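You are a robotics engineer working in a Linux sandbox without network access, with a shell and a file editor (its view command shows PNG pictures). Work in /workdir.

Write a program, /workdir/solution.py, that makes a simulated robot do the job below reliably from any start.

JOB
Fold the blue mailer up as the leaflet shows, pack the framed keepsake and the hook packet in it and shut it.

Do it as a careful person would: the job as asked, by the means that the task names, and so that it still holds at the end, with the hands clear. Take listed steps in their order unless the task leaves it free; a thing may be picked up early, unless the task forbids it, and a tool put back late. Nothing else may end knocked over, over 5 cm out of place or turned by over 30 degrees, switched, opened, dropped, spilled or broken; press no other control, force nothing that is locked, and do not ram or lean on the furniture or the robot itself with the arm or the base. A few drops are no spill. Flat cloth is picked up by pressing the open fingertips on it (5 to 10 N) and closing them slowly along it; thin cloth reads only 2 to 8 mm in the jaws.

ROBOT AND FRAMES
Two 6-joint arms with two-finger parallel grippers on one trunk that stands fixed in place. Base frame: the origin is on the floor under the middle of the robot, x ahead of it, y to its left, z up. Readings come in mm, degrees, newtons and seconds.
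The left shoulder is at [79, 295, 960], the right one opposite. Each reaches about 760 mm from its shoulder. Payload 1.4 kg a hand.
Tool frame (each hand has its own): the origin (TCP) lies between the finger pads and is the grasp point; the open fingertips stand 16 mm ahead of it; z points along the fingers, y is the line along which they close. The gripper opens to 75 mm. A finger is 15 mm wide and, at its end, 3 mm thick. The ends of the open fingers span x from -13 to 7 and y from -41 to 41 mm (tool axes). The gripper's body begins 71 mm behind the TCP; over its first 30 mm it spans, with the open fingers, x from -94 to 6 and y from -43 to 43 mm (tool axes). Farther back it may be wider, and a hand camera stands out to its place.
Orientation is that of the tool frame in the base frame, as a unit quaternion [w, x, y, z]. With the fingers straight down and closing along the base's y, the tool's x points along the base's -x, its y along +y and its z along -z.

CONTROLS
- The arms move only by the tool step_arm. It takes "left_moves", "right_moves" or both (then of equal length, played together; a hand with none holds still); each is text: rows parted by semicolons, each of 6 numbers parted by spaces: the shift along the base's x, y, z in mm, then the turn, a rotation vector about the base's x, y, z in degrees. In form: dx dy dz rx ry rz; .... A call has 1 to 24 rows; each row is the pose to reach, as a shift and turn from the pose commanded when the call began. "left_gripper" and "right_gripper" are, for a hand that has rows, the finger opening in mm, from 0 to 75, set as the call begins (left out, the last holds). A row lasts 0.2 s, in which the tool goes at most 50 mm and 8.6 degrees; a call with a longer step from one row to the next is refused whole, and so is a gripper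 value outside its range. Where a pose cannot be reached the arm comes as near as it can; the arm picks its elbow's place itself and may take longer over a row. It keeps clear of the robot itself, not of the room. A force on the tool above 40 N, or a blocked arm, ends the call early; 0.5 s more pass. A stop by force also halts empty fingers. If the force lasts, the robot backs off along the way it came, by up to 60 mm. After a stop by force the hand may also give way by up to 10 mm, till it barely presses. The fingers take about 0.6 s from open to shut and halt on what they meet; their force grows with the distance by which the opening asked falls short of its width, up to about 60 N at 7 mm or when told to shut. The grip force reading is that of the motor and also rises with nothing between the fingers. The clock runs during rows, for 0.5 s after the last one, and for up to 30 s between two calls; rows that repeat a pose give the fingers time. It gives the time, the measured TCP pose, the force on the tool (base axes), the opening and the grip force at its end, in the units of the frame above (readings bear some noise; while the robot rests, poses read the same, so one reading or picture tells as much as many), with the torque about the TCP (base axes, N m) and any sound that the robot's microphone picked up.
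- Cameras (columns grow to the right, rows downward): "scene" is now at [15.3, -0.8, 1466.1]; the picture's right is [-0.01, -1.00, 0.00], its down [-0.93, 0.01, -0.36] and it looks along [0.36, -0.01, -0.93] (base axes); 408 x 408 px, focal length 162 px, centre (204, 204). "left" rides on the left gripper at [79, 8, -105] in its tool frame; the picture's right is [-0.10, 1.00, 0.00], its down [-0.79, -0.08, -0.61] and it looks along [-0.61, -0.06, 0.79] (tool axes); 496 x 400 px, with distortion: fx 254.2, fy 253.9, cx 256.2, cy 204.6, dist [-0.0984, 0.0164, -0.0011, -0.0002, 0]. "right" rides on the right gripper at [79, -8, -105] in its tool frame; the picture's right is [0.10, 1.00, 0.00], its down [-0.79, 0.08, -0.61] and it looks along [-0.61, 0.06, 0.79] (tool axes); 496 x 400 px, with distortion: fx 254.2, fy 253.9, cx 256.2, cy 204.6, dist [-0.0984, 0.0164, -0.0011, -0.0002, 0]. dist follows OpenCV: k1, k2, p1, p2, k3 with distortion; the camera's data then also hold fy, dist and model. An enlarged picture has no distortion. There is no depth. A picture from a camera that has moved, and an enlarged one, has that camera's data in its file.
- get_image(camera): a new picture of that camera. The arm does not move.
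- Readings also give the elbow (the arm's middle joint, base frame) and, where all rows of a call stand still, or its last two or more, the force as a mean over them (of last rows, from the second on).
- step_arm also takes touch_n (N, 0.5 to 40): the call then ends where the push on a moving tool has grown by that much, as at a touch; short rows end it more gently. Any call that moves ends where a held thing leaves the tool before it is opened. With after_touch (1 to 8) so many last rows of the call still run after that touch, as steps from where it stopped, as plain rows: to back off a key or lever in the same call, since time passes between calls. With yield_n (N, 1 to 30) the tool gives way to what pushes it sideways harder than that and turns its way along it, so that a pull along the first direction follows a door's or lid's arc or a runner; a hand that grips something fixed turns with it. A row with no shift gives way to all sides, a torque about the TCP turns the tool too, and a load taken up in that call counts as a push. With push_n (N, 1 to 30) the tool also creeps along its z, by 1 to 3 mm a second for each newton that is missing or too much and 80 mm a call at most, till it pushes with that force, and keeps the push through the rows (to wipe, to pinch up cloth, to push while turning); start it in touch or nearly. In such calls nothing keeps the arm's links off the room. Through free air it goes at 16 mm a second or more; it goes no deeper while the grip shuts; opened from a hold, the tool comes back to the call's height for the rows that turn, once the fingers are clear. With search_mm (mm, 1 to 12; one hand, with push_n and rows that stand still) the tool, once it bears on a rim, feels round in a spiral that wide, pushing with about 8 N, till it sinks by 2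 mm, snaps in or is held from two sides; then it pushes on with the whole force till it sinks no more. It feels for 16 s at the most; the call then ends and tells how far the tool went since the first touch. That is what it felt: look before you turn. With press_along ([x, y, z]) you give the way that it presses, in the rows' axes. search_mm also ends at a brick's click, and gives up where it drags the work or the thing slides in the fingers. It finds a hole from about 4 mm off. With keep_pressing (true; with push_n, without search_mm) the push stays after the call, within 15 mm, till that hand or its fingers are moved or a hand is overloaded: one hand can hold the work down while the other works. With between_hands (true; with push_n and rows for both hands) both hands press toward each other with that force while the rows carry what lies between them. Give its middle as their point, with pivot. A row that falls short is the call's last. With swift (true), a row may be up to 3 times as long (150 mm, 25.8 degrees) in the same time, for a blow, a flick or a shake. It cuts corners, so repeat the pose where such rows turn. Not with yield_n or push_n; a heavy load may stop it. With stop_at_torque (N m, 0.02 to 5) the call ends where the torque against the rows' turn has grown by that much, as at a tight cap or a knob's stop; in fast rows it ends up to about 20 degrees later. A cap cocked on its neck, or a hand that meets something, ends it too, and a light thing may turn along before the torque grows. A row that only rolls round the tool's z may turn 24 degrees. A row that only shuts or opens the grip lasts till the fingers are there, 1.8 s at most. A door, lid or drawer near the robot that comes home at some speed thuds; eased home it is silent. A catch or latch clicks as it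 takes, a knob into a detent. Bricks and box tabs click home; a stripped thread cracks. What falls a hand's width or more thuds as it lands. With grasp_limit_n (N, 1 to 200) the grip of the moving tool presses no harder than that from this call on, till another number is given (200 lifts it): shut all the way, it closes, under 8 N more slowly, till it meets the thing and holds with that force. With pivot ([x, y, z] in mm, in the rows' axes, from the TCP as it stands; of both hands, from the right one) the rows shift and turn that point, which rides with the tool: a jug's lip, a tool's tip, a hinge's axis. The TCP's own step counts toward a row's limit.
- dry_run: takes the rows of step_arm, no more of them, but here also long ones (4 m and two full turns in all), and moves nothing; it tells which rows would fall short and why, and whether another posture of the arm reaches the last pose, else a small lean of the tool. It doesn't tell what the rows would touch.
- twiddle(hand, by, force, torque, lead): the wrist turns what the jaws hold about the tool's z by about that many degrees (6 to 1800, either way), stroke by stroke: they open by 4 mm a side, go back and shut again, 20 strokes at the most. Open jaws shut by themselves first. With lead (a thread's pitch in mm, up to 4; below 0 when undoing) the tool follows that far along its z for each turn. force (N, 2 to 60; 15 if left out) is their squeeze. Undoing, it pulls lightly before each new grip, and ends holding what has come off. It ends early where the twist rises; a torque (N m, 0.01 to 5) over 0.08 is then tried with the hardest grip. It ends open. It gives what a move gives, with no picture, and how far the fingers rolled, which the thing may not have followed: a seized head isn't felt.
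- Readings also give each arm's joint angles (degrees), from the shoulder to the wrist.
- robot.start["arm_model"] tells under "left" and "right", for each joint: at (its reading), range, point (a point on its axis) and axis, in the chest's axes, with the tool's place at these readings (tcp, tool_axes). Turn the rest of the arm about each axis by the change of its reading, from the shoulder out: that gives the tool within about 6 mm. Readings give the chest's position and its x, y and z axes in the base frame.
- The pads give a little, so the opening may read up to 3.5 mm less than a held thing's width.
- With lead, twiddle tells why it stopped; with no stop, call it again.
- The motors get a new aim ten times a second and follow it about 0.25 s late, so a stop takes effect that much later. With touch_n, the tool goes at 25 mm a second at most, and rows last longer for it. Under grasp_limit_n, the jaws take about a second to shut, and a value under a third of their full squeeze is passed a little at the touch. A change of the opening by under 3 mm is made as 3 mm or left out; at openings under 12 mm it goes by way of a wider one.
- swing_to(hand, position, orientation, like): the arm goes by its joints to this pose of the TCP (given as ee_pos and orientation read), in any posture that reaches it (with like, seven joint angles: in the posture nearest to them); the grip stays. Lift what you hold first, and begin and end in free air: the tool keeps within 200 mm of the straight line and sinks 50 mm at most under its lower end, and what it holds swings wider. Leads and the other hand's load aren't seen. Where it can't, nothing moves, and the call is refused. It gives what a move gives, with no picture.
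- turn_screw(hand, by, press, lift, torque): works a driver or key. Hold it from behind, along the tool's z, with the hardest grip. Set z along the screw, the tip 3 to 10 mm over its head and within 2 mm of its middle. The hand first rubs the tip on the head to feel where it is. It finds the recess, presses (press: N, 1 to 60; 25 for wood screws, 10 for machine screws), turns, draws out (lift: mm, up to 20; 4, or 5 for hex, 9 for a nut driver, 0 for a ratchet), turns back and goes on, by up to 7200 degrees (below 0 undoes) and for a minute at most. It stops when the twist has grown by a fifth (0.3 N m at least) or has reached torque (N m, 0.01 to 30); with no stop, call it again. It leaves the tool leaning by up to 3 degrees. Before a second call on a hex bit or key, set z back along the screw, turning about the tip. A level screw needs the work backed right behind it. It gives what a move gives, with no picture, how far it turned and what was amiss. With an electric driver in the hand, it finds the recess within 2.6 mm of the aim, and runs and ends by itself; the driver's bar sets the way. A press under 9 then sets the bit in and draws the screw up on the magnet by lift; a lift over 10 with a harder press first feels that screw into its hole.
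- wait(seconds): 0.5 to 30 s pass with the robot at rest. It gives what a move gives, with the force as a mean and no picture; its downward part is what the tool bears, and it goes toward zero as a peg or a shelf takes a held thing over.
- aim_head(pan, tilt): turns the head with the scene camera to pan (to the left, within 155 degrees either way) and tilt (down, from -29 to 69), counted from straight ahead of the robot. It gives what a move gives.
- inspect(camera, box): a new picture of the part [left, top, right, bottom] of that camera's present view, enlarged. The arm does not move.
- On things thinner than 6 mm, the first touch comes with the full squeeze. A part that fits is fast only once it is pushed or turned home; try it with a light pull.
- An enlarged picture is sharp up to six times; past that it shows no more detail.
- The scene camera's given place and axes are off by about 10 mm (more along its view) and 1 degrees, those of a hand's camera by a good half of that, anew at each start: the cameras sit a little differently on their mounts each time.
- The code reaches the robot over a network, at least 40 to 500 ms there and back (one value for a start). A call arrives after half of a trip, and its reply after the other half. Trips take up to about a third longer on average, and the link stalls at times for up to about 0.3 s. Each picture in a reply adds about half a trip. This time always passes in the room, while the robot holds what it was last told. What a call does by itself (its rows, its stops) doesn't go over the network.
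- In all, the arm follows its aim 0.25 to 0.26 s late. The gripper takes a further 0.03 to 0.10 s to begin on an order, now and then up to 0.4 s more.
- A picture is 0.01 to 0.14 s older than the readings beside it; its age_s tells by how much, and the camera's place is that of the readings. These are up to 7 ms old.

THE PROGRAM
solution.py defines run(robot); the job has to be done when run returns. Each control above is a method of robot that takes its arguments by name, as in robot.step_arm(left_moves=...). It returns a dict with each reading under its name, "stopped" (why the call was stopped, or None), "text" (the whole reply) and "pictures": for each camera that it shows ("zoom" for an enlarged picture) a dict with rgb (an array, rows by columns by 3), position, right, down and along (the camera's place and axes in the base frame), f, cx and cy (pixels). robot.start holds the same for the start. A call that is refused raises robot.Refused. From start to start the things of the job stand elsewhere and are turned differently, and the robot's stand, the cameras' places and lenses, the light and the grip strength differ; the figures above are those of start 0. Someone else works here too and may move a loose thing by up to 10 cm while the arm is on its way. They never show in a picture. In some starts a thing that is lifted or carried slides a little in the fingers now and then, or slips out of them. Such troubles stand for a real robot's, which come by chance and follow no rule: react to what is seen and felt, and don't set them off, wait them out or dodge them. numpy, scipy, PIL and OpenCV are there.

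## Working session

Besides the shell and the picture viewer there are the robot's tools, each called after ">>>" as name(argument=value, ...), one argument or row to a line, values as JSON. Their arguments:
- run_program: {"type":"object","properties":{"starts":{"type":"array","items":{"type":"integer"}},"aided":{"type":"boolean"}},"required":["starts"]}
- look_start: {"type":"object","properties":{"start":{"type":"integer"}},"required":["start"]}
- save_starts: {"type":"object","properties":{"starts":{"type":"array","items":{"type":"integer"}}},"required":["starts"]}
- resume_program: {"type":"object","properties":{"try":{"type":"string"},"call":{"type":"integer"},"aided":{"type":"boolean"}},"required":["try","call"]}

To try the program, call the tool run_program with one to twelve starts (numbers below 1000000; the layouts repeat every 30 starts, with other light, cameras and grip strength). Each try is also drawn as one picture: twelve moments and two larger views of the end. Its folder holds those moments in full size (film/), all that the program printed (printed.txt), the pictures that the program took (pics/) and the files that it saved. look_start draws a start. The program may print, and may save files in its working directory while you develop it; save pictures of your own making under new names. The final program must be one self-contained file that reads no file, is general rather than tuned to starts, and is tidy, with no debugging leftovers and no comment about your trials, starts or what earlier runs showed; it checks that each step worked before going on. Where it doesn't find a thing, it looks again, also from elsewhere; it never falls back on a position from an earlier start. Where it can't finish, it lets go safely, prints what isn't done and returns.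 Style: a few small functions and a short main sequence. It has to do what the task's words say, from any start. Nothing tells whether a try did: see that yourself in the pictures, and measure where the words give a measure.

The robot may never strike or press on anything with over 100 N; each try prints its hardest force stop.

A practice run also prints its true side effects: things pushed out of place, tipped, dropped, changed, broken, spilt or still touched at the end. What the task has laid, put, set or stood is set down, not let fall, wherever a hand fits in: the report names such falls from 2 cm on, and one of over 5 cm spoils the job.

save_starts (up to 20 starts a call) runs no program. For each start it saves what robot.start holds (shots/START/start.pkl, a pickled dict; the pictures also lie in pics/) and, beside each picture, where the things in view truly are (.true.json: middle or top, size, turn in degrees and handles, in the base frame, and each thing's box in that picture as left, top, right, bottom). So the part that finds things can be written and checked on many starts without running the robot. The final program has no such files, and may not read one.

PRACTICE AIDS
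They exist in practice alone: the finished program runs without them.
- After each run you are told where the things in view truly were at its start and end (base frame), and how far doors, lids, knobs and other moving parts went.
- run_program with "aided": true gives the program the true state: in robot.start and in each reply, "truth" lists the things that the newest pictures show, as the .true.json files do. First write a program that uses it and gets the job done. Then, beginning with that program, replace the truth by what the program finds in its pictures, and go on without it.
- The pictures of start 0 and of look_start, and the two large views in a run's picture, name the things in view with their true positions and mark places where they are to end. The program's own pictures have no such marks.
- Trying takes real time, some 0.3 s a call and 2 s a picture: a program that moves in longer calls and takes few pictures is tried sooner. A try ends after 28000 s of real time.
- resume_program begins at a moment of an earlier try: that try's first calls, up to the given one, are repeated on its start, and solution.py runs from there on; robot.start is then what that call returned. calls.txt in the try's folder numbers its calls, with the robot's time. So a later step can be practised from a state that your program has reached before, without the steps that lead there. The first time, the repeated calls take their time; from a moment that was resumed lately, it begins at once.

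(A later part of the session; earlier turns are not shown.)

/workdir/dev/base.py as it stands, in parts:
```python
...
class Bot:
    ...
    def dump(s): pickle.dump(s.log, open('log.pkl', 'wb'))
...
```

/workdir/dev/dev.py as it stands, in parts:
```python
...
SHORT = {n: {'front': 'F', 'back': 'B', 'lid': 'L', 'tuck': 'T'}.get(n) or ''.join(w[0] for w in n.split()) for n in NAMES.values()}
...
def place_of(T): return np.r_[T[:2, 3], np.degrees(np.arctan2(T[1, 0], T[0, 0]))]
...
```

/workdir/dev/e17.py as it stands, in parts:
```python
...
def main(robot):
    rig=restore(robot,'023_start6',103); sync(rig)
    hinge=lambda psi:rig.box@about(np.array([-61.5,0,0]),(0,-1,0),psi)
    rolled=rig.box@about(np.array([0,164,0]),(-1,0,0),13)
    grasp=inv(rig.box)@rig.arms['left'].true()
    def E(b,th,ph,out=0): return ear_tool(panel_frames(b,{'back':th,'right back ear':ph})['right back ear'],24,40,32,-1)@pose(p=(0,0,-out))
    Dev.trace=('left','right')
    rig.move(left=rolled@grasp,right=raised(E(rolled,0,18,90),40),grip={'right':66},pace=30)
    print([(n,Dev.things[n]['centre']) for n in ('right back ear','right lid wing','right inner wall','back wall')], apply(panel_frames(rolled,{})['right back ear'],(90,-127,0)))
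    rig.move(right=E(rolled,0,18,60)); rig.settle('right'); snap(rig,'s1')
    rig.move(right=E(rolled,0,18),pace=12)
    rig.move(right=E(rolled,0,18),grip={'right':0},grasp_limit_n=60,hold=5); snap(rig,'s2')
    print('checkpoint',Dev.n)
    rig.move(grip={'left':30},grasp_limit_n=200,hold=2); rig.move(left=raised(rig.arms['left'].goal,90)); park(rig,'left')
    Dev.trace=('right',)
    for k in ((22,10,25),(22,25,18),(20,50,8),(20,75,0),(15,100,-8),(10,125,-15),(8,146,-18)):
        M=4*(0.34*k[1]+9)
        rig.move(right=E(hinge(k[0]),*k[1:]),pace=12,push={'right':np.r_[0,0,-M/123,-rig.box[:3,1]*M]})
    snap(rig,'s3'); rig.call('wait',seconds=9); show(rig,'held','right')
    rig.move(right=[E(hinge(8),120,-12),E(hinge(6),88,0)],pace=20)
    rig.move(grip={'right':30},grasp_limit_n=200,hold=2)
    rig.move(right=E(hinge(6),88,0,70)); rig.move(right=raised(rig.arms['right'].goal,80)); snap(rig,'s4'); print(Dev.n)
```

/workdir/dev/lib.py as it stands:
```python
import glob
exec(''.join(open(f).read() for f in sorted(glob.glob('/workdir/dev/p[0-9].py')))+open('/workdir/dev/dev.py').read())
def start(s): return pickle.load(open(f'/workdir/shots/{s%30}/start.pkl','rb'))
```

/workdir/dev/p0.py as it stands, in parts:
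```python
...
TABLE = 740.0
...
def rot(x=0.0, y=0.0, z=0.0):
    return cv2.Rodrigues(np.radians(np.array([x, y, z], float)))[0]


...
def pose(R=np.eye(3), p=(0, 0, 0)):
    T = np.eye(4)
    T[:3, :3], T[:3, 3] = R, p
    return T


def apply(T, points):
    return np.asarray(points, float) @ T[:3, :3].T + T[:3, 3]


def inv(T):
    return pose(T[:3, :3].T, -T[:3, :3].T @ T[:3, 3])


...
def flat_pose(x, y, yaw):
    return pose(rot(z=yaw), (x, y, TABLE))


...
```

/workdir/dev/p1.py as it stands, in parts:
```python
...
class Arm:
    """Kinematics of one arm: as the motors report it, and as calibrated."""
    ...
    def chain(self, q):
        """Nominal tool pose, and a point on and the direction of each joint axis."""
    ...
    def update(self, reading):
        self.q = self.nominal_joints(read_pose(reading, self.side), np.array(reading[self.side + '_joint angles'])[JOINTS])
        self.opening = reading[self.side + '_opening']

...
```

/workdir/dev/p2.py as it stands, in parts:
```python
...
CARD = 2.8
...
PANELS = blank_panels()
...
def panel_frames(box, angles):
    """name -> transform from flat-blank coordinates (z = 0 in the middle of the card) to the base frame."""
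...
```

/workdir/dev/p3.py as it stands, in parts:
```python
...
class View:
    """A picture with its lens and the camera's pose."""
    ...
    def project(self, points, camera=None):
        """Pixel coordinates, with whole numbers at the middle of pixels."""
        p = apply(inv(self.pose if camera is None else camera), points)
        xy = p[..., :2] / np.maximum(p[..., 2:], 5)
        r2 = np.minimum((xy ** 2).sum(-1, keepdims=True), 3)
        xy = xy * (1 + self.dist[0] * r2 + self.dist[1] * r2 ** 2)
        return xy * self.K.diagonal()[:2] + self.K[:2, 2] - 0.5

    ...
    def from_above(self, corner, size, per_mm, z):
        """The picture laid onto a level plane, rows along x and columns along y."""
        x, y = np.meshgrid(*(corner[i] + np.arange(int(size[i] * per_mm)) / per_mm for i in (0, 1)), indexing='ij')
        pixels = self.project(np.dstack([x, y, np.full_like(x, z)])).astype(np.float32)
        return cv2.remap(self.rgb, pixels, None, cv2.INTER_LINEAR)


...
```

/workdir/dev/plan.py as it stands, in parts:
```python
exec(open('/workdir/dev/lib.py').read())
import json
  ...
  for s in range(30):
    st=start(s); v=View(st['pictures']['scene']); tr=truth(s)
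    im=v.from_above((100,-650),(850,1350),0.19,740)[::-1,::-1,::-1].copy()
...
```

View /tmp/m.png

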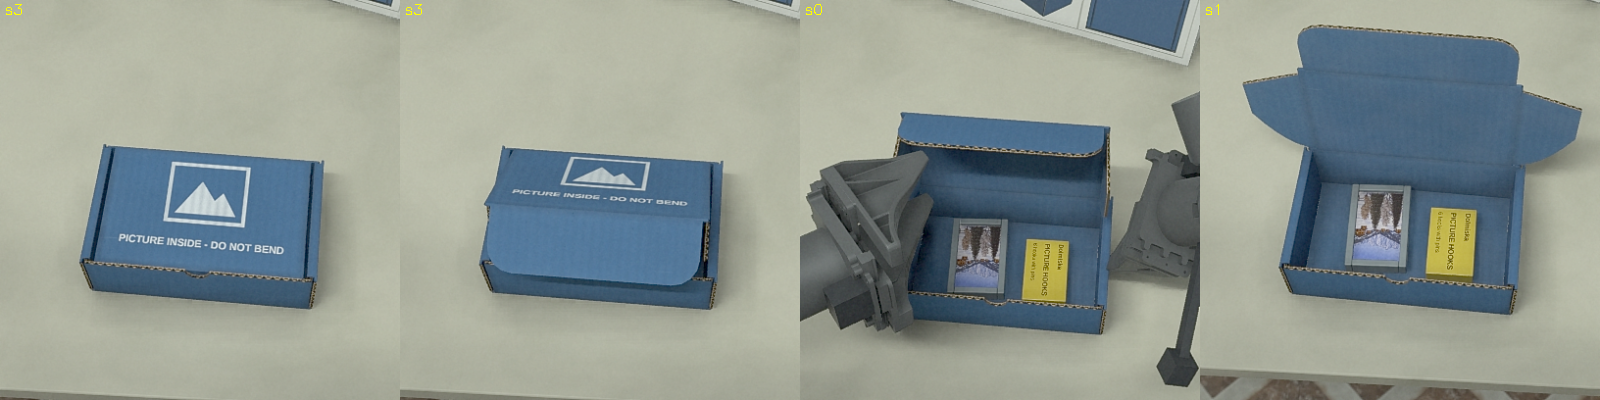

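```bash
cd /workdir/dev; cat plan.py | head -40; cat > /tmp/v1.py <<'E'
exec(open('/workdir/dev/lib.py').read())
import json
ims=[]
for s in range(30):
    v=View(start(s)['pictures']['scene']); im=v.from_above(np.array([100,-650]),(950,1400),0.22,TABLE)
    im=(255*(im/255.)**0.7).astype(np.uint8)[::-1,::-1].copy()
    for x,y in ((395,40),(435,180)): cv2.circle(im,(int((750-y)*.22),int((1050-x)*.22)),2,(255,0,0),-1)
    cv2.putText(im,str(s),(3,14),0,0.5,(255,255,0),1); ims.append(im)
cv2.imwrite('/tmp/m.png',np.vstack([np.hstack(ims[i:i+5]) for i in range(0,30,5)])[:,:,::-1])
E
python3 /tmp/v1.py
```

```text
exec(open('/workdir/dev/lib.py').read())
import json
def truth(s):
    d=json.load(open(f'/workdir/shots/{s%30}/pics/000_scene.true.json')); return {t['name']:t for t in d['things']}
if __name__=='__main__':
  ims=[]
  for s in range(30):
    st=start(s); v=View(st['pictures']['scene']); tr=truth(s)
    im=v.from_above((100,-650),(850,1350),0.19,740)[::-1,::-1,::-1].copy()
    im=(255*(im/255.)**0.75).astype(np.uint8)
    px=lambda p:(int(im.shape[1]-1-(p[1]+650)*.19),int(im.shape[0]-1-(p[0]-100)*.19))
    m=tr['blue mailer']; B=flat_pose(*m['centre'][:2],m['yaw']+90)
    for n,p in PANELS.items(): cv2.polylines(im,[np.array([px(apply(B,(*q,0))) for q in p[3]])],True,(255,255,0),1)
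    b=tr.get('goods board')
    if b:
        G=flat_pose(*b['centre'][:2],b['yaw']); cv2.polylines(im,[np.array([px(apply(G,(a*70,c*100,0))) for a,c in((1,1),(1,-1),(-1,-1),(-1,1))])],True,(0,0,255),1)
    cv2.circle(im,px((380,0)),2,(0,255,255),-1)
    cv2.putText(im,str(s),(3,14),0,.5,(0,255,255),1); ims.append(im)
    print(s,m['centre'][:2],m['yaw']+90,b and (b['centre'][:2],b['yaw']),[n for n in tr if not n.startswith(('blue','goods','hook','framed'))])
  cv2.imwrite('/tmp/m.png',np.vstack([np.hstack(ims[i:i+5]) for i in range(0,30,5)]))
```

View /tmp/m.png

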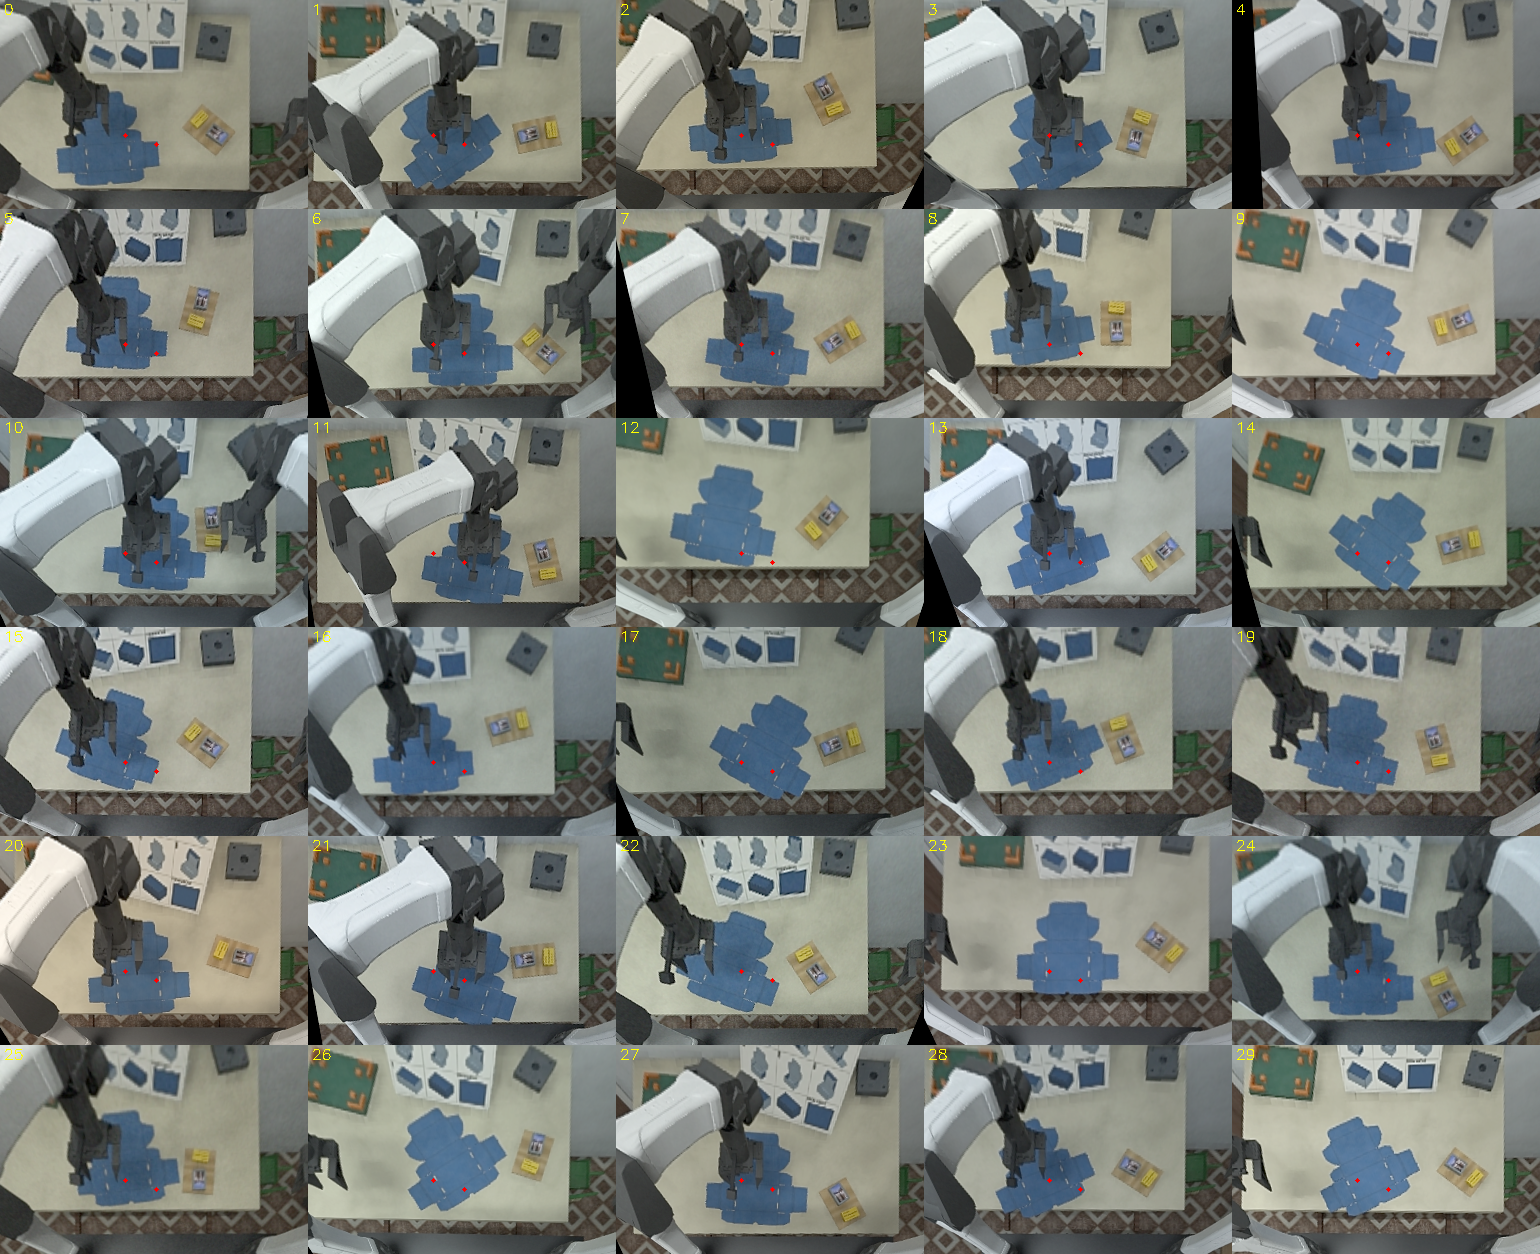

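```bash
cd /workdir/dev; git init -q . 2>/dev/null; git add -A . >/dev/null 2>&1; git commit -qm "all manipulation steps" 2>/dev/null
mv p7.py p8.py; mv p6.py p7.py; mv p5.py p6.py; mv p4.py p5.py
cat > p4.py <<'E'

# ---------------------------------------------------------------- tracking the mailer

def cut_edges(name):
    """For each side of a panel's outline, whether it is a cut edge (brown) rather than a crease."""
    outline = np.array(PANELS[name][3], float)
    ends = np.stack([outline, np.roll(outline, -1, 0)])
    creases = [(at, axis) for other, (parent, at, axis, _) in PANELS.items() if parent and name in (other, parent)]
    return ~np.any([(np.abs((ends - at) @ (-axis[1], axis[0])) < 0.1).all(0) for at, axis in creases], axis=0)


CUTS = {name: cut_edges(name) for name in PANELS}


def draw_mailer(view, box, angles):
    """What the view would show of the mailer: 1 on its blue faces, 0 on its cut edges and around it."""
    canvas, drawn = np.zeros(2 * np.array(view.rgb.shape[:2]), np.uint8), []
    for name, frame in panel_frames(box, angles).items():
        outline = np.array(PANELS[name][3], float)
        up = np.sign((view.pose[:3, 3] - frame[:3, 3]) @ frame[:3, 2]) * CARD / 2
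        corners = apply(frame, [np.c_[outline, np.full(len(outline), z)] for z in (up, -up)])
        drawn.append((corners[..., 2].mean(), name, np.round((view.project(corners) * 2 + 0.5) * 8).astype(np.int32)))
    for _, name, (near, far) in sorted(drawn, key=lambda item: item[0]):
        sides = np.stack([near, np.roll(near, -1, 0), np.roll(far, -1, 0), far], axis=1)
        for side, cut in zip(sides, CUTS[name]):
            cv2.fillConvexPoly(canvas, side, 0 if cut else 255, shift=3)
        cv2.fillPoly(canvas, [near], 255, shift=3)
    return cv2.resize(canvas, view.rgb.shape[1::-1], interpolation=cv2.INTER_AREA).astype(np.float32) / 255


def arm_mask(rig, view):
    """1 where an arm may be in the view."""
    def block(low, high):
        return np.array(np.meshgrid(*zip(low, high))).reshape(3, -1).T

    mask, ball = np.zeros(view.rgb.shape[:2], np.uint8), np.vstack([np.eye(3), -np.eye(3), block((-0.6,) * 3, (0.6,) * 3)])
    for arm in rig.arms.values():
        T, joints, wide = arm.true(), arm.chain(arm.q)[1], arm.opening / 2
        parts = [np.vstack([joints[a] + 66 * ball, joints[b] + 66 * ball]) for a, b in ((1, 2), (2, 3), (3, 5))]
        parts += [apply(T, np.vstack(blocks)) for blocks in (
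            [block((-14, -wide - 7, 19), (11, wide + 7, 19)), block((-98, -wide - 32, -60), (12, wide + 32, -60))],
            [block((-102, -max(52, wide + 32), -60), (16, max(52, wide + 32), -125)), (-44, 0, -200) + 45 * ball],
            [(87, 0, -115) + 36 * ball, (-20, 0, -150) + 20 * ball])]
        for part in parts:
            cv2.fillConvexPoly(mask, cv2.convexHull(np.round(view.project(part)).astype(np.int32)), 1)
    return mask


def blueness(view):
    """From 0 on the table to 1 on the mailer, whatever the light's colour."""
    smooth = cv2.GaussianBlur(view.rgb.astype(np.float32), (0, 0), 0.6)
    ratio = (smooth[..., 2] - smooth[..., 0]) / (smooth[..., 2] + smooth[..., 0] + 10)
    light = smooth[..., 1] > np.percentile(smooth[..., 1], 70)
    table, card = np.median(ratio[light]), np.percentile(ratio, 95)
    return np.clip((ratio - table) / max(card - table, 0.3) * 2 - 0.25, 0, 1)


def fit_mailer(view, hidden, box, angles, free):
    """Fit the mailer's place and the free creases (name -> lowest and highest angle) to a view.

    Returns its pose, the angles, and the share of its picture that is left unexplained.
    """
    seen = blueness(view)
    patches = cv2.morphologyEx((seen > 0.5).astype(np.uint8), cv2.MORPH_CLOSE, np.ones((7, 7)))
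    holes = cv2.dilate((ndimage.binary_fill_holes(patches) > patches).astype(np.uint8), np.ones((3, 3)))
    known = (1 - (hidden | holes)).astype(np.float32)
    limits = np.array([(-150, 150), (-150, 150), (-90, 90), *free.values()], float).T
    steps = np.r_[1, 1, 0.5, np.full(len(free), 1.5)]
    guess = x = np.clip([0, 0, 0] + [angles.get(name, 0) for name in free], *limits)

    def state(x):
        return box @ pose(rot(z=x[2]), (*x[:2], 0)), {**angles, **dict(zip(free, x[3:]))}

    def error(x, blur):
        every = max(2, int(blur))
        return cv2.GaussianBlur((draw_mailer(view, *state(x)) - seen) * known, (0, 0), blur)[::every, ::every].ravel()

    def refine(x, blur, count):
        for _ in range(4):
            now = error(x, blur)
            J = np.array([error(x + d, blur) - error(x - d, blur) for d in np.diag(steps)[:count]]) / 2
            weighted, stay = J / (1 + (now / 0.6) ** 2), np.where(np.arange(count) < 3, 1e-4, 0.02 / blur ** 2)
            change = np.linalg.solve(weighted @ J.T + np.diag(stay), -weighted @ now - stay * ((x - guess) / steps)[:count])
            x = np.clip(x + np.r_[np.clip(change, -12, 12), np.zeros(len(x) - count)] * steps, *limits)
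            if np.abs(change).max() < 0.2:
                break
        return x

    def scan(x):
        for i in range(3, len(x)):
            tries = [np.r_[x[:i], angle, x[i + 1:]] for angle in np.r_[x[i], np.arange(*limits[:, i], 3)]]
            x = min(tries, key=lambda y: (error(y, 1.5) ** 2).sum() + 0.01 * abs(y[i] - guess[i]))
        return x

    x = refine(refine(x, 10, 3), 4, 3)
    for blur in (3, 1.2):
        x = refine(scan(x), blur, len(x))
    drawn = draw_mailer(view, *state(x))
    near = cv2.dilate(drawn, np.ones((41, 41))) * known
    wrong = cv2.morphologyEx((np.abs(drawn - seen) * near > 0.6).astype(np.uint8), cv2.MORPH_OPEN, np.ones((5, 5)))
    return *state(x), wrong.sum() / max((drawn * known).sum(), 1)
E
cat > /tmp/v2.py <<'E'
exec(open('/workdir/dev/lib.py').read())
import glob
class R: pass
def load(f):
    d,box,true,truebox,arms=pickle.load(open(f,'rb')); v=View.__new__(View); v.__dict__.update(d)
    rig=R(); rig.arms={}
    for s,(T,o,q) in arms.items():
        a=Arm(start(6),s); a.q=q; a.opening=o; a.true=(lambda T:lambda q=None:T)(T); rig.arms[s]=a
    return v,rig,box,true,truebox
if __name__=='__main__':
  ims=[]; rng=np.random.default_rng(0)
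  for f in sorted(glob.glob('/workdir/runs/0[23]*/s?.pkl')):
    try: v,rig,box,true,truebox=load(f)
    except Exception as e: continue
    if v.dist.any() or np.linalg.norm(box[:2,3]-truebox[:2,3])>40: continue
    hid=arm_mask(rig,v)
    free={n:(a-25,a+25) for n,a in true.items() if (n in('front','back','lid','tuck') or 'ear' in n or 'wing' in n or 'outer' in n)}
    if true.get('left inner',0)>80 and true.get('right inner',0)>80: free={n:r for n,r in free.items() if n in('lid','tuck') or 'wing' in n}
    ang=dict(true); ang.update({n:true[n]+rng.uniform(-6,6) for n in free})
    t=time.time(); B,A,bad=fit_mailer(v,hid,box@flat_pose(*rng.uniform(-12,12,2),rng.uniform(-4,4))@pose(p=(0,0,-TABLE)),ang,free)
    print(len(ims),f[14:17],f[-6:-4],'%.1fs'%(time.time()-t),place_of(inv(truebox)@B),'bad %.3f'%bad,' '.join('%s=%d%+d'%(SHORT[n],true[n],round(A[n]-true[n])) for n in free if abs(A[n]-true[n])>2.5))
    d=draw_mailer(v,B,A); im=(255*(v.rgb/255.)**.7).astype(np.uint8); im[hid>0]=im[hid>0]*[.6,1,.6]
    e=cv2.Canny((d*255).astype(np.uint8),100,200)>0; im[e]=(255,0,0); im=cv2.resize(im,(400,400),interpolation=cv2.INTER_AREA); cv2.putText(im,str(len(ims)),(3,14),0,.5,(255,255,0),1); ims.append(im)
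  print(v.rgb.shape); pickle.dump(ims,open('/tmp/ims.pkl','wb'))
E
python3 /tmp/v2.py
```

```text
0 021 s0 1.4s [-2.7  3.7  1.2] bad 0.001 F=137+15 lfe=-2-4 rfe=-2-4 rbe=0-6 rw=0-6
1 021 s1 1.4s [-0.9  3.9  0.8] bad 0.001 rbe=0-3 lbe=5-3
2 022 s0 1.5s [-1.1  5.2  1.4] bad 0.000 ro=0-4 rfe=0+3 lo=0-3 B=0-12 lbe=0+5 lw=0+5 L=0-21 T=0-14
3 022 s1 1.5s [1.3 2.6 1.2] bad 0.046 F=83-19 lfe=0-3 ro=1-3 lo=0+4 B=0-3 lbe=1+5 L=0+4
4 022 s2 1.4s [1.9 2.5 1.2] bad 0.047 F=83-20 lfe=0-4 ro=0-4 rbe=0-4 B=0-3 lbe=1+5 L=0+4
5 022 s3 1.4s [-2.8  3.9  1.4] bad 0.001 B=0+3 L=0-3
6 022 s4 1.5s [-2.8  3.9  1.4] bad 0.001 B=0+3 L=0-3
7 023 s0 1.4s [-1.4  4.   0.8] bad 0.001 F=139+15 lbe=0-3 lw=0-6 L=0-3
8 023 s1 1.4s [-3.2  4.5  0.6] bad 0.012 lo=0+4 B=0+5 L=0-6 rw=0-4
9 023 s2 1.3s [-2.5  4.6  0.6] bad 0.012 lfe=-1+4 lo=0+4 B=0+5 L=0-5 rw=0-4
10 023 s3 1.4s [-1.4  5.   0.5] bad 0.001 ro=0+4 lbe=0-3
11 023 s4 1.4s [-1.5  4.7  0.5] bad 0.001 
12 024 s1 1.5s [ 15.3 -14.1   5.9] bad 0.005 F=85+3 lfe=-1-5 ro=0+16 lo=2+3 rbe=0+25 B=0+15 lbe=0+5 lw=0-18 L=0-17 T=0-17 rw=0+19
13 024 s2 1.6s [ 15.7 -16.4   6.4] bad 0.008 lfe=0-4 ro=0+19 rbe=18+25 B=1-5 lw=0-4 L=0+10 T=0-13 rw=0+25
14 024 s3 1.4s [9.7 8.5 0.9] bad 0.011 F=82-9 lfe=0-6 ro=2-25 lo=2-3 rbe=-17+3 B=142+10 lbe=-9+3 lw=0+22 L=0+6 rw=0+6
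15 024 s4 1.4s [-1.5  3.8  0.7] bad 0.001 lo=2-4
16 025 s0 1.4s [-1.2  4.9  1.3] bad 0.001 
17 025 s1 1.5s [-1.5  4.5  1.1] bad 0.001 
18 026 s0 1.4s [-1.1  5.   1.2] bad 0.001 ro=0-3
19 026 s1 1.4s [ 26.2 -55.8  22.9] bad 0.106 ro=43+3 lo=0-5 B=74+15 lw=19-25 L=0-4 T=0-11 rw=0-4
20 026 s2 1.4s [31.3 36.5 -3. ] bad 0.284 F=70-4 ro=21+25 rfe=51-13 lo=44+24 rbe=68-25 B=72+25 lw=19-9 L=0-14 T=0+12
21 026 s3 1.4s [-1.2  4.9  1.1] bad 0.001 ro=21-3
22 027 s0 1.5s [-1.4  4.4  1.1] bad 0.002 
23 027 s1 1.5s [-2.1  5.   0.4] bad 0.002 T=0-6
24 028 s0 1.4s [-1.2  4.6  0.7] bad 0.002 ro=0-3
25 028 s1 1.5s [-2.2  3.9  1.4] bad 0.001 rbe=87-6
26 029 s0 1.5s [-0.8  4.1  1.4] bad 0.085 lfe=86+3 ro=89-25 rfe=86+7 lo=21-4 rbe=87-4 lbe=81-5
27 030 s0 1.5s [-1.4  3.2  1.5] bad 0.077 lfe=86-3 ro=88-25 rfe=86-7 lo=21-4 rbe=87+9 lbe=81+6 lw=0-7 T=0-7 rw=0-3
28 031 s0 1.5s [-0.9  4.5  1.1] bad 0.062 lfe=86-3 rfe=89-5 lo=21-5 B=87+3 lbe=81+3 lw=0-3 L=0-3
29 032 s0 0.7s [-1.9  4.2  1.1] bad 0.000 
30 032 s1 0.6s [-1.8  4.2  1.2] bad 0.005 
31 032 s2 0.7s [-1.3  5.3  1.1] bad 0.003 
32 032 s3 0.6s [-2.4  5.1  1.3] bad 0.000 lw=88-19 L=59+4 T=0-9
33 033 s3 0.7s [-1.9  4.8  1. ] bad 0.001 lw=88-19 L=58+8 T=17-25
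34 034 s0 0.7s [-2.1  5.5  1.4] bad 0.006 lw=83-4
35 036 s0 0.7s [-1.4  5.6  0.5] bad 0.005 lw=83+5
36 036 s3 0.7s [-2.5  5.3  0.8] bad 0.000 lw=88-12
37 037 s0 0.6s [-1.   5.4  0.6] bad 0.003 lw=83+5
38 038 s3 0.6s [-1.9  4.6  1. ] bad 0.000 T=58-3
39 039 s3 0.7s [-1.7  5.1  0.6] bad 0.000 L=91-4 T=88+6 rw=89+5
(408, 408, 3)
```

```bash
cd /workdir/dev; git status --short | head; ls; wc -l p?.py dev.py; cat p0.py p1.py
```

```text
base.py
cal.py
cal2.py
cal3.py
dev.py
e1.py
e10.py
e11.py
e12.py
e13.py
e14.py
e15.py
e16.py
e17.py
e18.py
e19.py
e2.py
e20.py
e21.py
e22.py
e23.py
e24.py
e25.py
e3.py
e4.py
e5.py
e6.py
e7.py
e8.py
e9.py
fr.py
geo.py
kin.py
last
last.sh
lib.py
mk.sh
model.py
mont.py
p0.py
p1.py
p2.py
p3.py
p4.py
p5.py
p6.py
p7.py
p8.py
plan.py
search.py
   93 p0.py
  252 p1.py
   65 p2.py
  217 p3.py
  101 p4.py
   34 p5.py
   72 p6.py
  129 p7.py
  143 p8.py
   89 dev.py
 1195 total
"""Fold the blue roll-end mailer, pack the keepsake and the hook packet, and shut the lid.

Lengths are in mm, angles in degrees, forces in N.  The mailer's own frame has its origin on the table under the middle
of the floor panel, u (x) toward the lid and v (y) to the left.
"""
import re

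import cv2
import numpy as np
from scipy import ndimage
from scipy.optimize import least_squares
from scipy.spatial.transform import Rotation

TABLE = 740.0
SIDES = {'left': 1, 'right': -1}
DOWN = np.diag([-1.0, 1.0, -1.0])
TIP = np.array([-1.0, 0.0, 16.0])


class GiveUp(Exception):
    """A step could not be completed."""


# ---------------------------------------------------------------- geometry

def rot(x=0.0, y=0.0, z=0.0):
    return cv2.Rodrigues(np.radians(np.array([x, y, z], float)))[0]


def turn_of(R):
    return Rotation.from_matrix(R).as_rotvec(degrees=True)


def pose(R=np.eye(3), p=(0, 0, 0)):
    T = np.eye(4)
    T[:3, :3], T[:3, 3] = R, p
    return T


def apply(T, points):
    return np.asarray(points, float) @ T[:3, :3].T + T[:3, 3]


def inv(T):
    return pose(T[:3, :3].T, -T[:3, :3].T @ T[:3, 3])


def about(point, axis, angle):
    R = rot(*np.multiply(axis, angle))
    return pose(R, point - R @ point)


def flat_pose(x, y, yaw):
    return pose(rot(z=yaw), (x, y, TABLE))


def nudge(x):
    """A small pose change from three shifts and three turns."""
    return pose(rot(*x[3:6]), x[:3])


def square(R):
    U, _, V = np.linalg.svd(R)
    return U @ V


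def unit(v):
    return np.asarray(v, float) / np.linalg.norm(v)


def sind(a):
    return np.sin(np.radians(a))


def cosd(a):
    return np.cos(np.radians(a))


def between(A, B, t):
    """The tool pose a share t of the way from A to B, with the fingertips on a straight line."""
    R = rot(*turn_of(B[:3, :3] @ A[:3, :3].T) * t) @ A[:3, :3]
    return pose(R, (1 - t) * apply(A, TIP) + t * apply(B, TIP) - R @ TIP)


def gap(A, B):
    """Distance of the fingertips and angle between two tool poses."""
    return np.linalg.norm(apply(A, TIP) - apply(B, TIP)), np.linalg.norm(turn_of(A[:3, :3] @ B[:3, :3].T))


def read_pose(reading, side):
    w, x, y, z = reading[side + '_orientation']
    return pose(Rotation.from_quat([x, y, z, w]).as_matrix(), reading[side + '_ee_pos'])


# ---------------------------------------------------------------- arms

JOINTS = [0, 1, 3, 4, 5, 6]
LINK_KG = np.array([0, 1.47, 0.98, 0.47, 0.4, 0.7])
SAG = np.array([0, 0.075, 0.05, 0.2, 0.15, 0])            # degrees per N m of weight
PLAY = np.array([0, 0, 0, 0.12, 0.08, 0.2])               # degrees, taken up by the weight
STIFFNESS = np.array([1.4, 1.4, 1.4, 0.19, 0.19, 0.19])   # N m per degree
FRICTION = np.array([0.36, 0.2, 0.78, 0.7, 0.72, 0.65])   # degrees by which a moving joint trails
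DRAG = np.array([0, 0.11, 0, 0, 0, 0])                    # and more of them per N m of weight
DROOP = np.array([0, -0.2, -0.1, 0, 0, 0])
SLOWNESS = np.array([0, 0, 0, 0.6, 0.6, 0.6])             # rows by which a joint lags behind the others
EASING = (1.25, 0.7, 0.35, 0.12, 0)                       # rows' worth of way that is left as a move slows down


class Arm:
    """Kinematics of one arm: as the motors report it, and as calibrated."""

    def __init__(self, start, side):
        model = start['arm_model'][side]
        chest = pose(square(np.array(start['chest axes']).T), start['chest position'])
        self.side = side
        self.zero = np.array(model['at'])[JOINTS]
        self.low, self.high = np.array(model['range'])[JOINTS].T
        self.points = apply(chest, np.array(model['point'])[JOINTS])
        self.axes = np.array([chest[:3, :3] @ unit(model['axis'][j]) for j in JOINTS])
        self.tool = chest @ pose(square(np.array(model['tool_axes']).T), model['tcp'])
        self.offset, self.stand, self.mount = np.zeros(6), np.eye(4), np.eye(4)
        self.heading, self.surplus = np.zeros(6), np.zeros(6)
        self.q, self.command, self.goal, self.push = self.zero, self.tool, self.tool, np.zeros(6)
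        self.opening = start[side + '_opening']

    def chain(self, q):
        """Nominal tool pose, and a point on and the direction of each joint axis."""
        T, points, axes = np.eye(4), [], []
        for point, axis, angle in zip(self.points, self.axes, q - self.zero):
            points.append(apply(T, point))
            axes.append(T[:3, :3] @ axis)
            T = T @ about(point, axis, angle)
        return T @ self.tool, np.array(points), np.array(axes)

    def weight(self, q):
        """The torque of the arm's own weight on each joint."""
        T, p, axes = self.chain(q)
        centres = np.array([p[0], (p[1] + p[2]) / 2, (p[2] + p[3]) / 2, p[4], p[5], apply(T, (-40, 0, -85))])
        lever = np.array([LINK_KG[j:] @ (centres[j:] - p[j]) for j in range(6)])
        return (axes * np.cross(lever, (0, 0, -9.81e-3))).sum(1)

    def sag(self, q):
        torque = self.weight(q)
        return SAG * torque + PLAY * np.tanh(torque / [0.03, 0.03, 0.03, 0.03, 0.03, 0.002])

    def true(self, q=None):
        q = self.q if q is None else q
        return self.stand @ self.chain(q + self.offset + self.sag(q))[0]

    def jacobian(self, q):
        """Nominal tool pose; fingertip shift (mm) and tool turn (degrees) per degree of each joint."""
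        T, points, axes = self.chain(q)
        return T, np.vstack([np.radians(np.cross(axes, apply(T, TIP) - points)).T, axes.T])

    def nominal_joints(self, T, q, shift=0.0, margin=0.0):
        """Joint angles for a pose.  Out of reach, the fingertips keep their place and the orientation gives way."""
        low, high = self.low + margin, self.high - margin
        low[2] += 3 * margin
        weight = np.array([1, 1, 1, 0.15, 0.15, 0.15])
        q = np.clip(q, low, high)
        for _ in range(60):
            A, J = self.jacobian(q + shift)
            error = weight * np.r_[apply(T, TIP) - apply(A, TIP), turn_of(T[:3, :3] @ A[:3, :3].T)]
            J = weight[:, None] * J
            for _ in range(3):
                step = np.linalg.solve(J.T @ J + (2e-4 + 3e-3 * np.linalg.norm(error)) * np.eye(6), J.T @ error)
                stuck = ((q <= low) & (step < 0)) | ((q >= high) & (step > 0))
                if not stuck.any():
                    break
                J[:, stuck] = 0
            size = np.abs(step).max()
            q = np.clip(q + step * min(1, 15 / (size + 1e-9)), low, high)
            if size < 0.01:
                break
        return q

    def joints_for(self, T, q=None):
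        """Motor angles that put the true tool at T."""
        q = self.q if q is None else q
        for _ in range(2):
            q = self.nominal_joints(inv(self.stand) @ T, q, self.offset + self.sag(q), margin=3.0)
        return q

    def update(self, reading):
        self.q = self.nominal_joints(read_pose(reading, self.side), np.array(reading[self.side + '_joint angles'])[JOINTS])
        self.opening = reading[self.side + '_opening']

    def lead(self, q):
        """Degrees by which each joint's command has to run ahead against its friction."""
        return self.heading * (FRICTION + DRAG * np.abs(self.weight(q))) + DROOP + self.surplus

    def make_up(self):
        """Add to the lead, for a short way, what the free arm has fallen short of its goal."""
        miss = self.joints_for(self.goal) - self.q
        self.surplus = np.clip(self.surplus + 0.8 * miss * (miss * self.heading > 0), -1.2, 1.2)

    def lack(self):
        """The further force at the fingertips that would bring them to their goal."""
        J = self.jacobian(self.q)[1][:3]
        softness = np.degrees(J / STIFFNESS @ J.T) / 1000
        return np.linalg.solve(softness + 0.3 * np.eye(3), apply(self.goal, TIP) - apply(self.true(), TIP))

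    def commands(self, path, push):
        """Poses to command so that the soft, sticky joints follow the path, with a force and moment at the fingertips."""
        joints, out = [self.q], []
        for T in path:
            joints.append(self.joints_for(T, joints[-1]))
        last = self.q
        for q, ahead, force in zip(joints[1:], joints[2:] + joints[-1:], push):
            give = self.jacobian(q)[1].T @ np.r_[np.degrees(force[:3]), force[3:]] / 1000 * (1 / STIFFNESS + SAG)
            moving = np.abs(q - last) > 0.08
            self.surplus *= np.where(moving, (np.sign(q - last) == self.heading) * np.exp(-np.abs(q - last) / 6), 1)
            self.heading, last = np.where(moving, np.sign(q - last), self.heading), np.where(moving, q, last)
            q = q + give + self.lead(q) + SLOWNESS * (ahead - q)
            out.append(self.chain(np.clip(q, self.low + 0.3, self.high - 0.3))[0])
        return out


class Rig:
    """The robot: both arms, the cameras and what is known of the mailer."""

    def __init__(self, robot):
        self.robot = robot
        self.reading = robot.start
        self.arms = {side: Arm(robot.start, side) for side in SIDES}
        self.head_fix = np.eye(4)
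        self.head_view = robot.start['pictures']['scene']
        self.box = None
        self.angles = {}
        self.clicks = 0

    def call(self, name, **arguments):
        reply = getattr(self.robot, name)(**arguments)
        if 'left_ee_pos' in reply:
            self.reading = reply
            self.clicks += reply['text'].count('click')
            for arm in self.arms.values():
                arm.update(reply)
        return reply

    def send(self, commands, carrying=False, **options):
        """Play commanded poses, split into rows of a length that is allowed."""
        rows = {side: [] for side in commands}
        last = {side: self.arms[side].command for side in commands}
        for step in zip(*commands.values()):
            step = dict(zip(commands, step))
            sizes = [max(np.linalg.norm(T[:3, 3] - last[s][:3, 3]) / 44, gap(T, last[s])[1] / 8) for s, T in step.items()]
            count = int(max(sizes)) + 1
            for side, T in step.items():
                rows[side] += [between(last[side], T, (i + 1) / count) for i in range(count)]
            last = step
        done, count = 0, len(rows[side])
        while done < count:
            for side, poses in rows.items():
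                arm, poses = self.arms[side], poses[done:done + 24]
                moves = [np.r_[T[:3, 3] - arm.command[:3, 3], turn_of(T[:3, :3] @ arm.command[:3, :3].T)] for T in poses]
                options[side + '_moves'] = '; '.join(' '.join('%.3f' % x for x in move) for move in moves)
                arm.command = poses[-1]
            reply = self.call('step_arm', **options)
            if reply['stopped'] or 'out of reach' in reply['text']:
                row = re.search(r'row (\d+).*left the tool', reply['stopped'] or '')
                go_on = bool(row) and not carrying
                self.recover(SIDES if reply['stopped'] else rows, rows, go_on)
                if not go_on:
                    return False
                rest = {side: poses[min(done + int(row[1]), count - 1):] for side, poses in rows.items()}
                return self.send(rest, **{key: value for key, value in options.items() if not key.endswith('_moves')})
            done += 24
        return True

    def recover(self, sides, moving, go_on):
        """After a stop, make the places where the hands rest their commanded poses, and renew any pressure."""
        pressing = {side: self.arms[side].command for side in sides if side not in moving and self.arms[side].push.any()}
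        for side in sides:
            arm = self.arms[side]
            arm.command = read_pose(self.reading, side)
            if side in moving and not go_on:
                arm.goal, arm.push = arm.true(), np.zeros(6)
            try:
                self.call('swing_to', hand=side, position=self.reading[side + '_ee_pos'],
                          orientation=self.reading[side + '_orientation'], like=self.reading[side + '_joint angles'])
            except self.robot.Refused:
                pass
        if pressing:
            self.send({side: [between(self.arms[side].command, T, t) for t in np.linspace(0.1, 1, 10)]
                       for side, T in pressing.items()}, carrying=True)

    def move(self, left=None, right=None, pace=20, grip=None, push=None, hold=0, rows=1, ease=True, **options):
        """Take one or both tools through true poses, by at most `pace` mm a row.

        grip and push map a side to its finger opening and to the force that it is to exert.
        """
        ways = {side: way if isinstance(way, list) else [way]
                for side, way in (('left', left), ('right', right)) if way is not None}
        for side, opening in (grip or {}).items():
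            options[side + '_gripper'] = opening
            ways.setdefault(side, [self.arms[side].goal])
        legs = max(len(way) for way in ways.values())
        ways = {side: [self.arms[side].goal] + way + way[-1:] * (legs - len(way)) for side, way in ways.items()}
        counts = [int(max(max(d / pace, a / pace * 5) for d, a in (gap(w[i], w[i + 1]) for w in ways.values()))) + 1
                  for i in range(legs)]
        counts[-1] += max(0, rows - sum(counts))
        shares = [np.arange(1, n + 1) / n for n in counts]
        if ease:
            shares[-1] = np.r_[shares[-1][:-2], [1 - rest / counts[-1] for rest in EASING if rest < counts[-1]]]
        commands = {}
        for side, way in ways.items():
            arm = self.arms[side]
            path = [between(way[i], way[i + 1], t) for i in range(legs) for t in shares[i]]
            force = np.r_[(push or {}).get(side, ()), np.zeros(6)][:6]
            commands[side] = arm.commands(path, np.linspace(np.r_[arm.push, 0, 0, 0][:6], force, len(path) + 1)[1:])
            commands[side] += commands[side][-1:] * hold
            arm.goal, arm.push = way[-1], force
        return self.send(commands, **options)

    def force_through(self, side, stages, most=6, **options):
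        """Follow stages of (pose, expected force), pushing harder by what the fingertips fall short."""
        arm, extra = self.arms[side], np.zeros(3)
        for T, force in stages:
            self.move(push={side: force + extra}, **{side: T}, **options)
            extra += 0.6 * arm.lack() * (1, 0.3, 1)
            extra *= min(1, most / np.linalg.norm(extra))

    def settle(self, *sides, within=1.0):
        """Bring free hands right onto their goals."""
        self.call('wait', seconds=0.5)
        for _ in range(3):
            off = {side: arm.goal for side in sides for arm in [self.arms[side]] if gap(arm.true(), arm.goal)[0] > within}
            if not off:
                return
            for side in off:
                self.arms[side].make_up()
            self.move(hold=2, **off)

    def swing(self, pace=7, **targets):
        """Go to joint angles in free air."""
        count = int(max(np.abs(q - self.arms[side].q).max() for side, q in targets.items()) / pace) + 1
        commands = {}
        for side, q in targets.items():
            arm = self.arms[side]
            arm.heading, arm.surplus = np.sign(q - arm.q), np.zeros(6)
            commands[side] = [arm.chain(arm.q + (q - arm.q) * (i + 1) / count + arm.lead(q))[0] for i in range(count)]
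            arm.goal = arm.true(q)
        return self.send(commands)
bash: git: command not found
```

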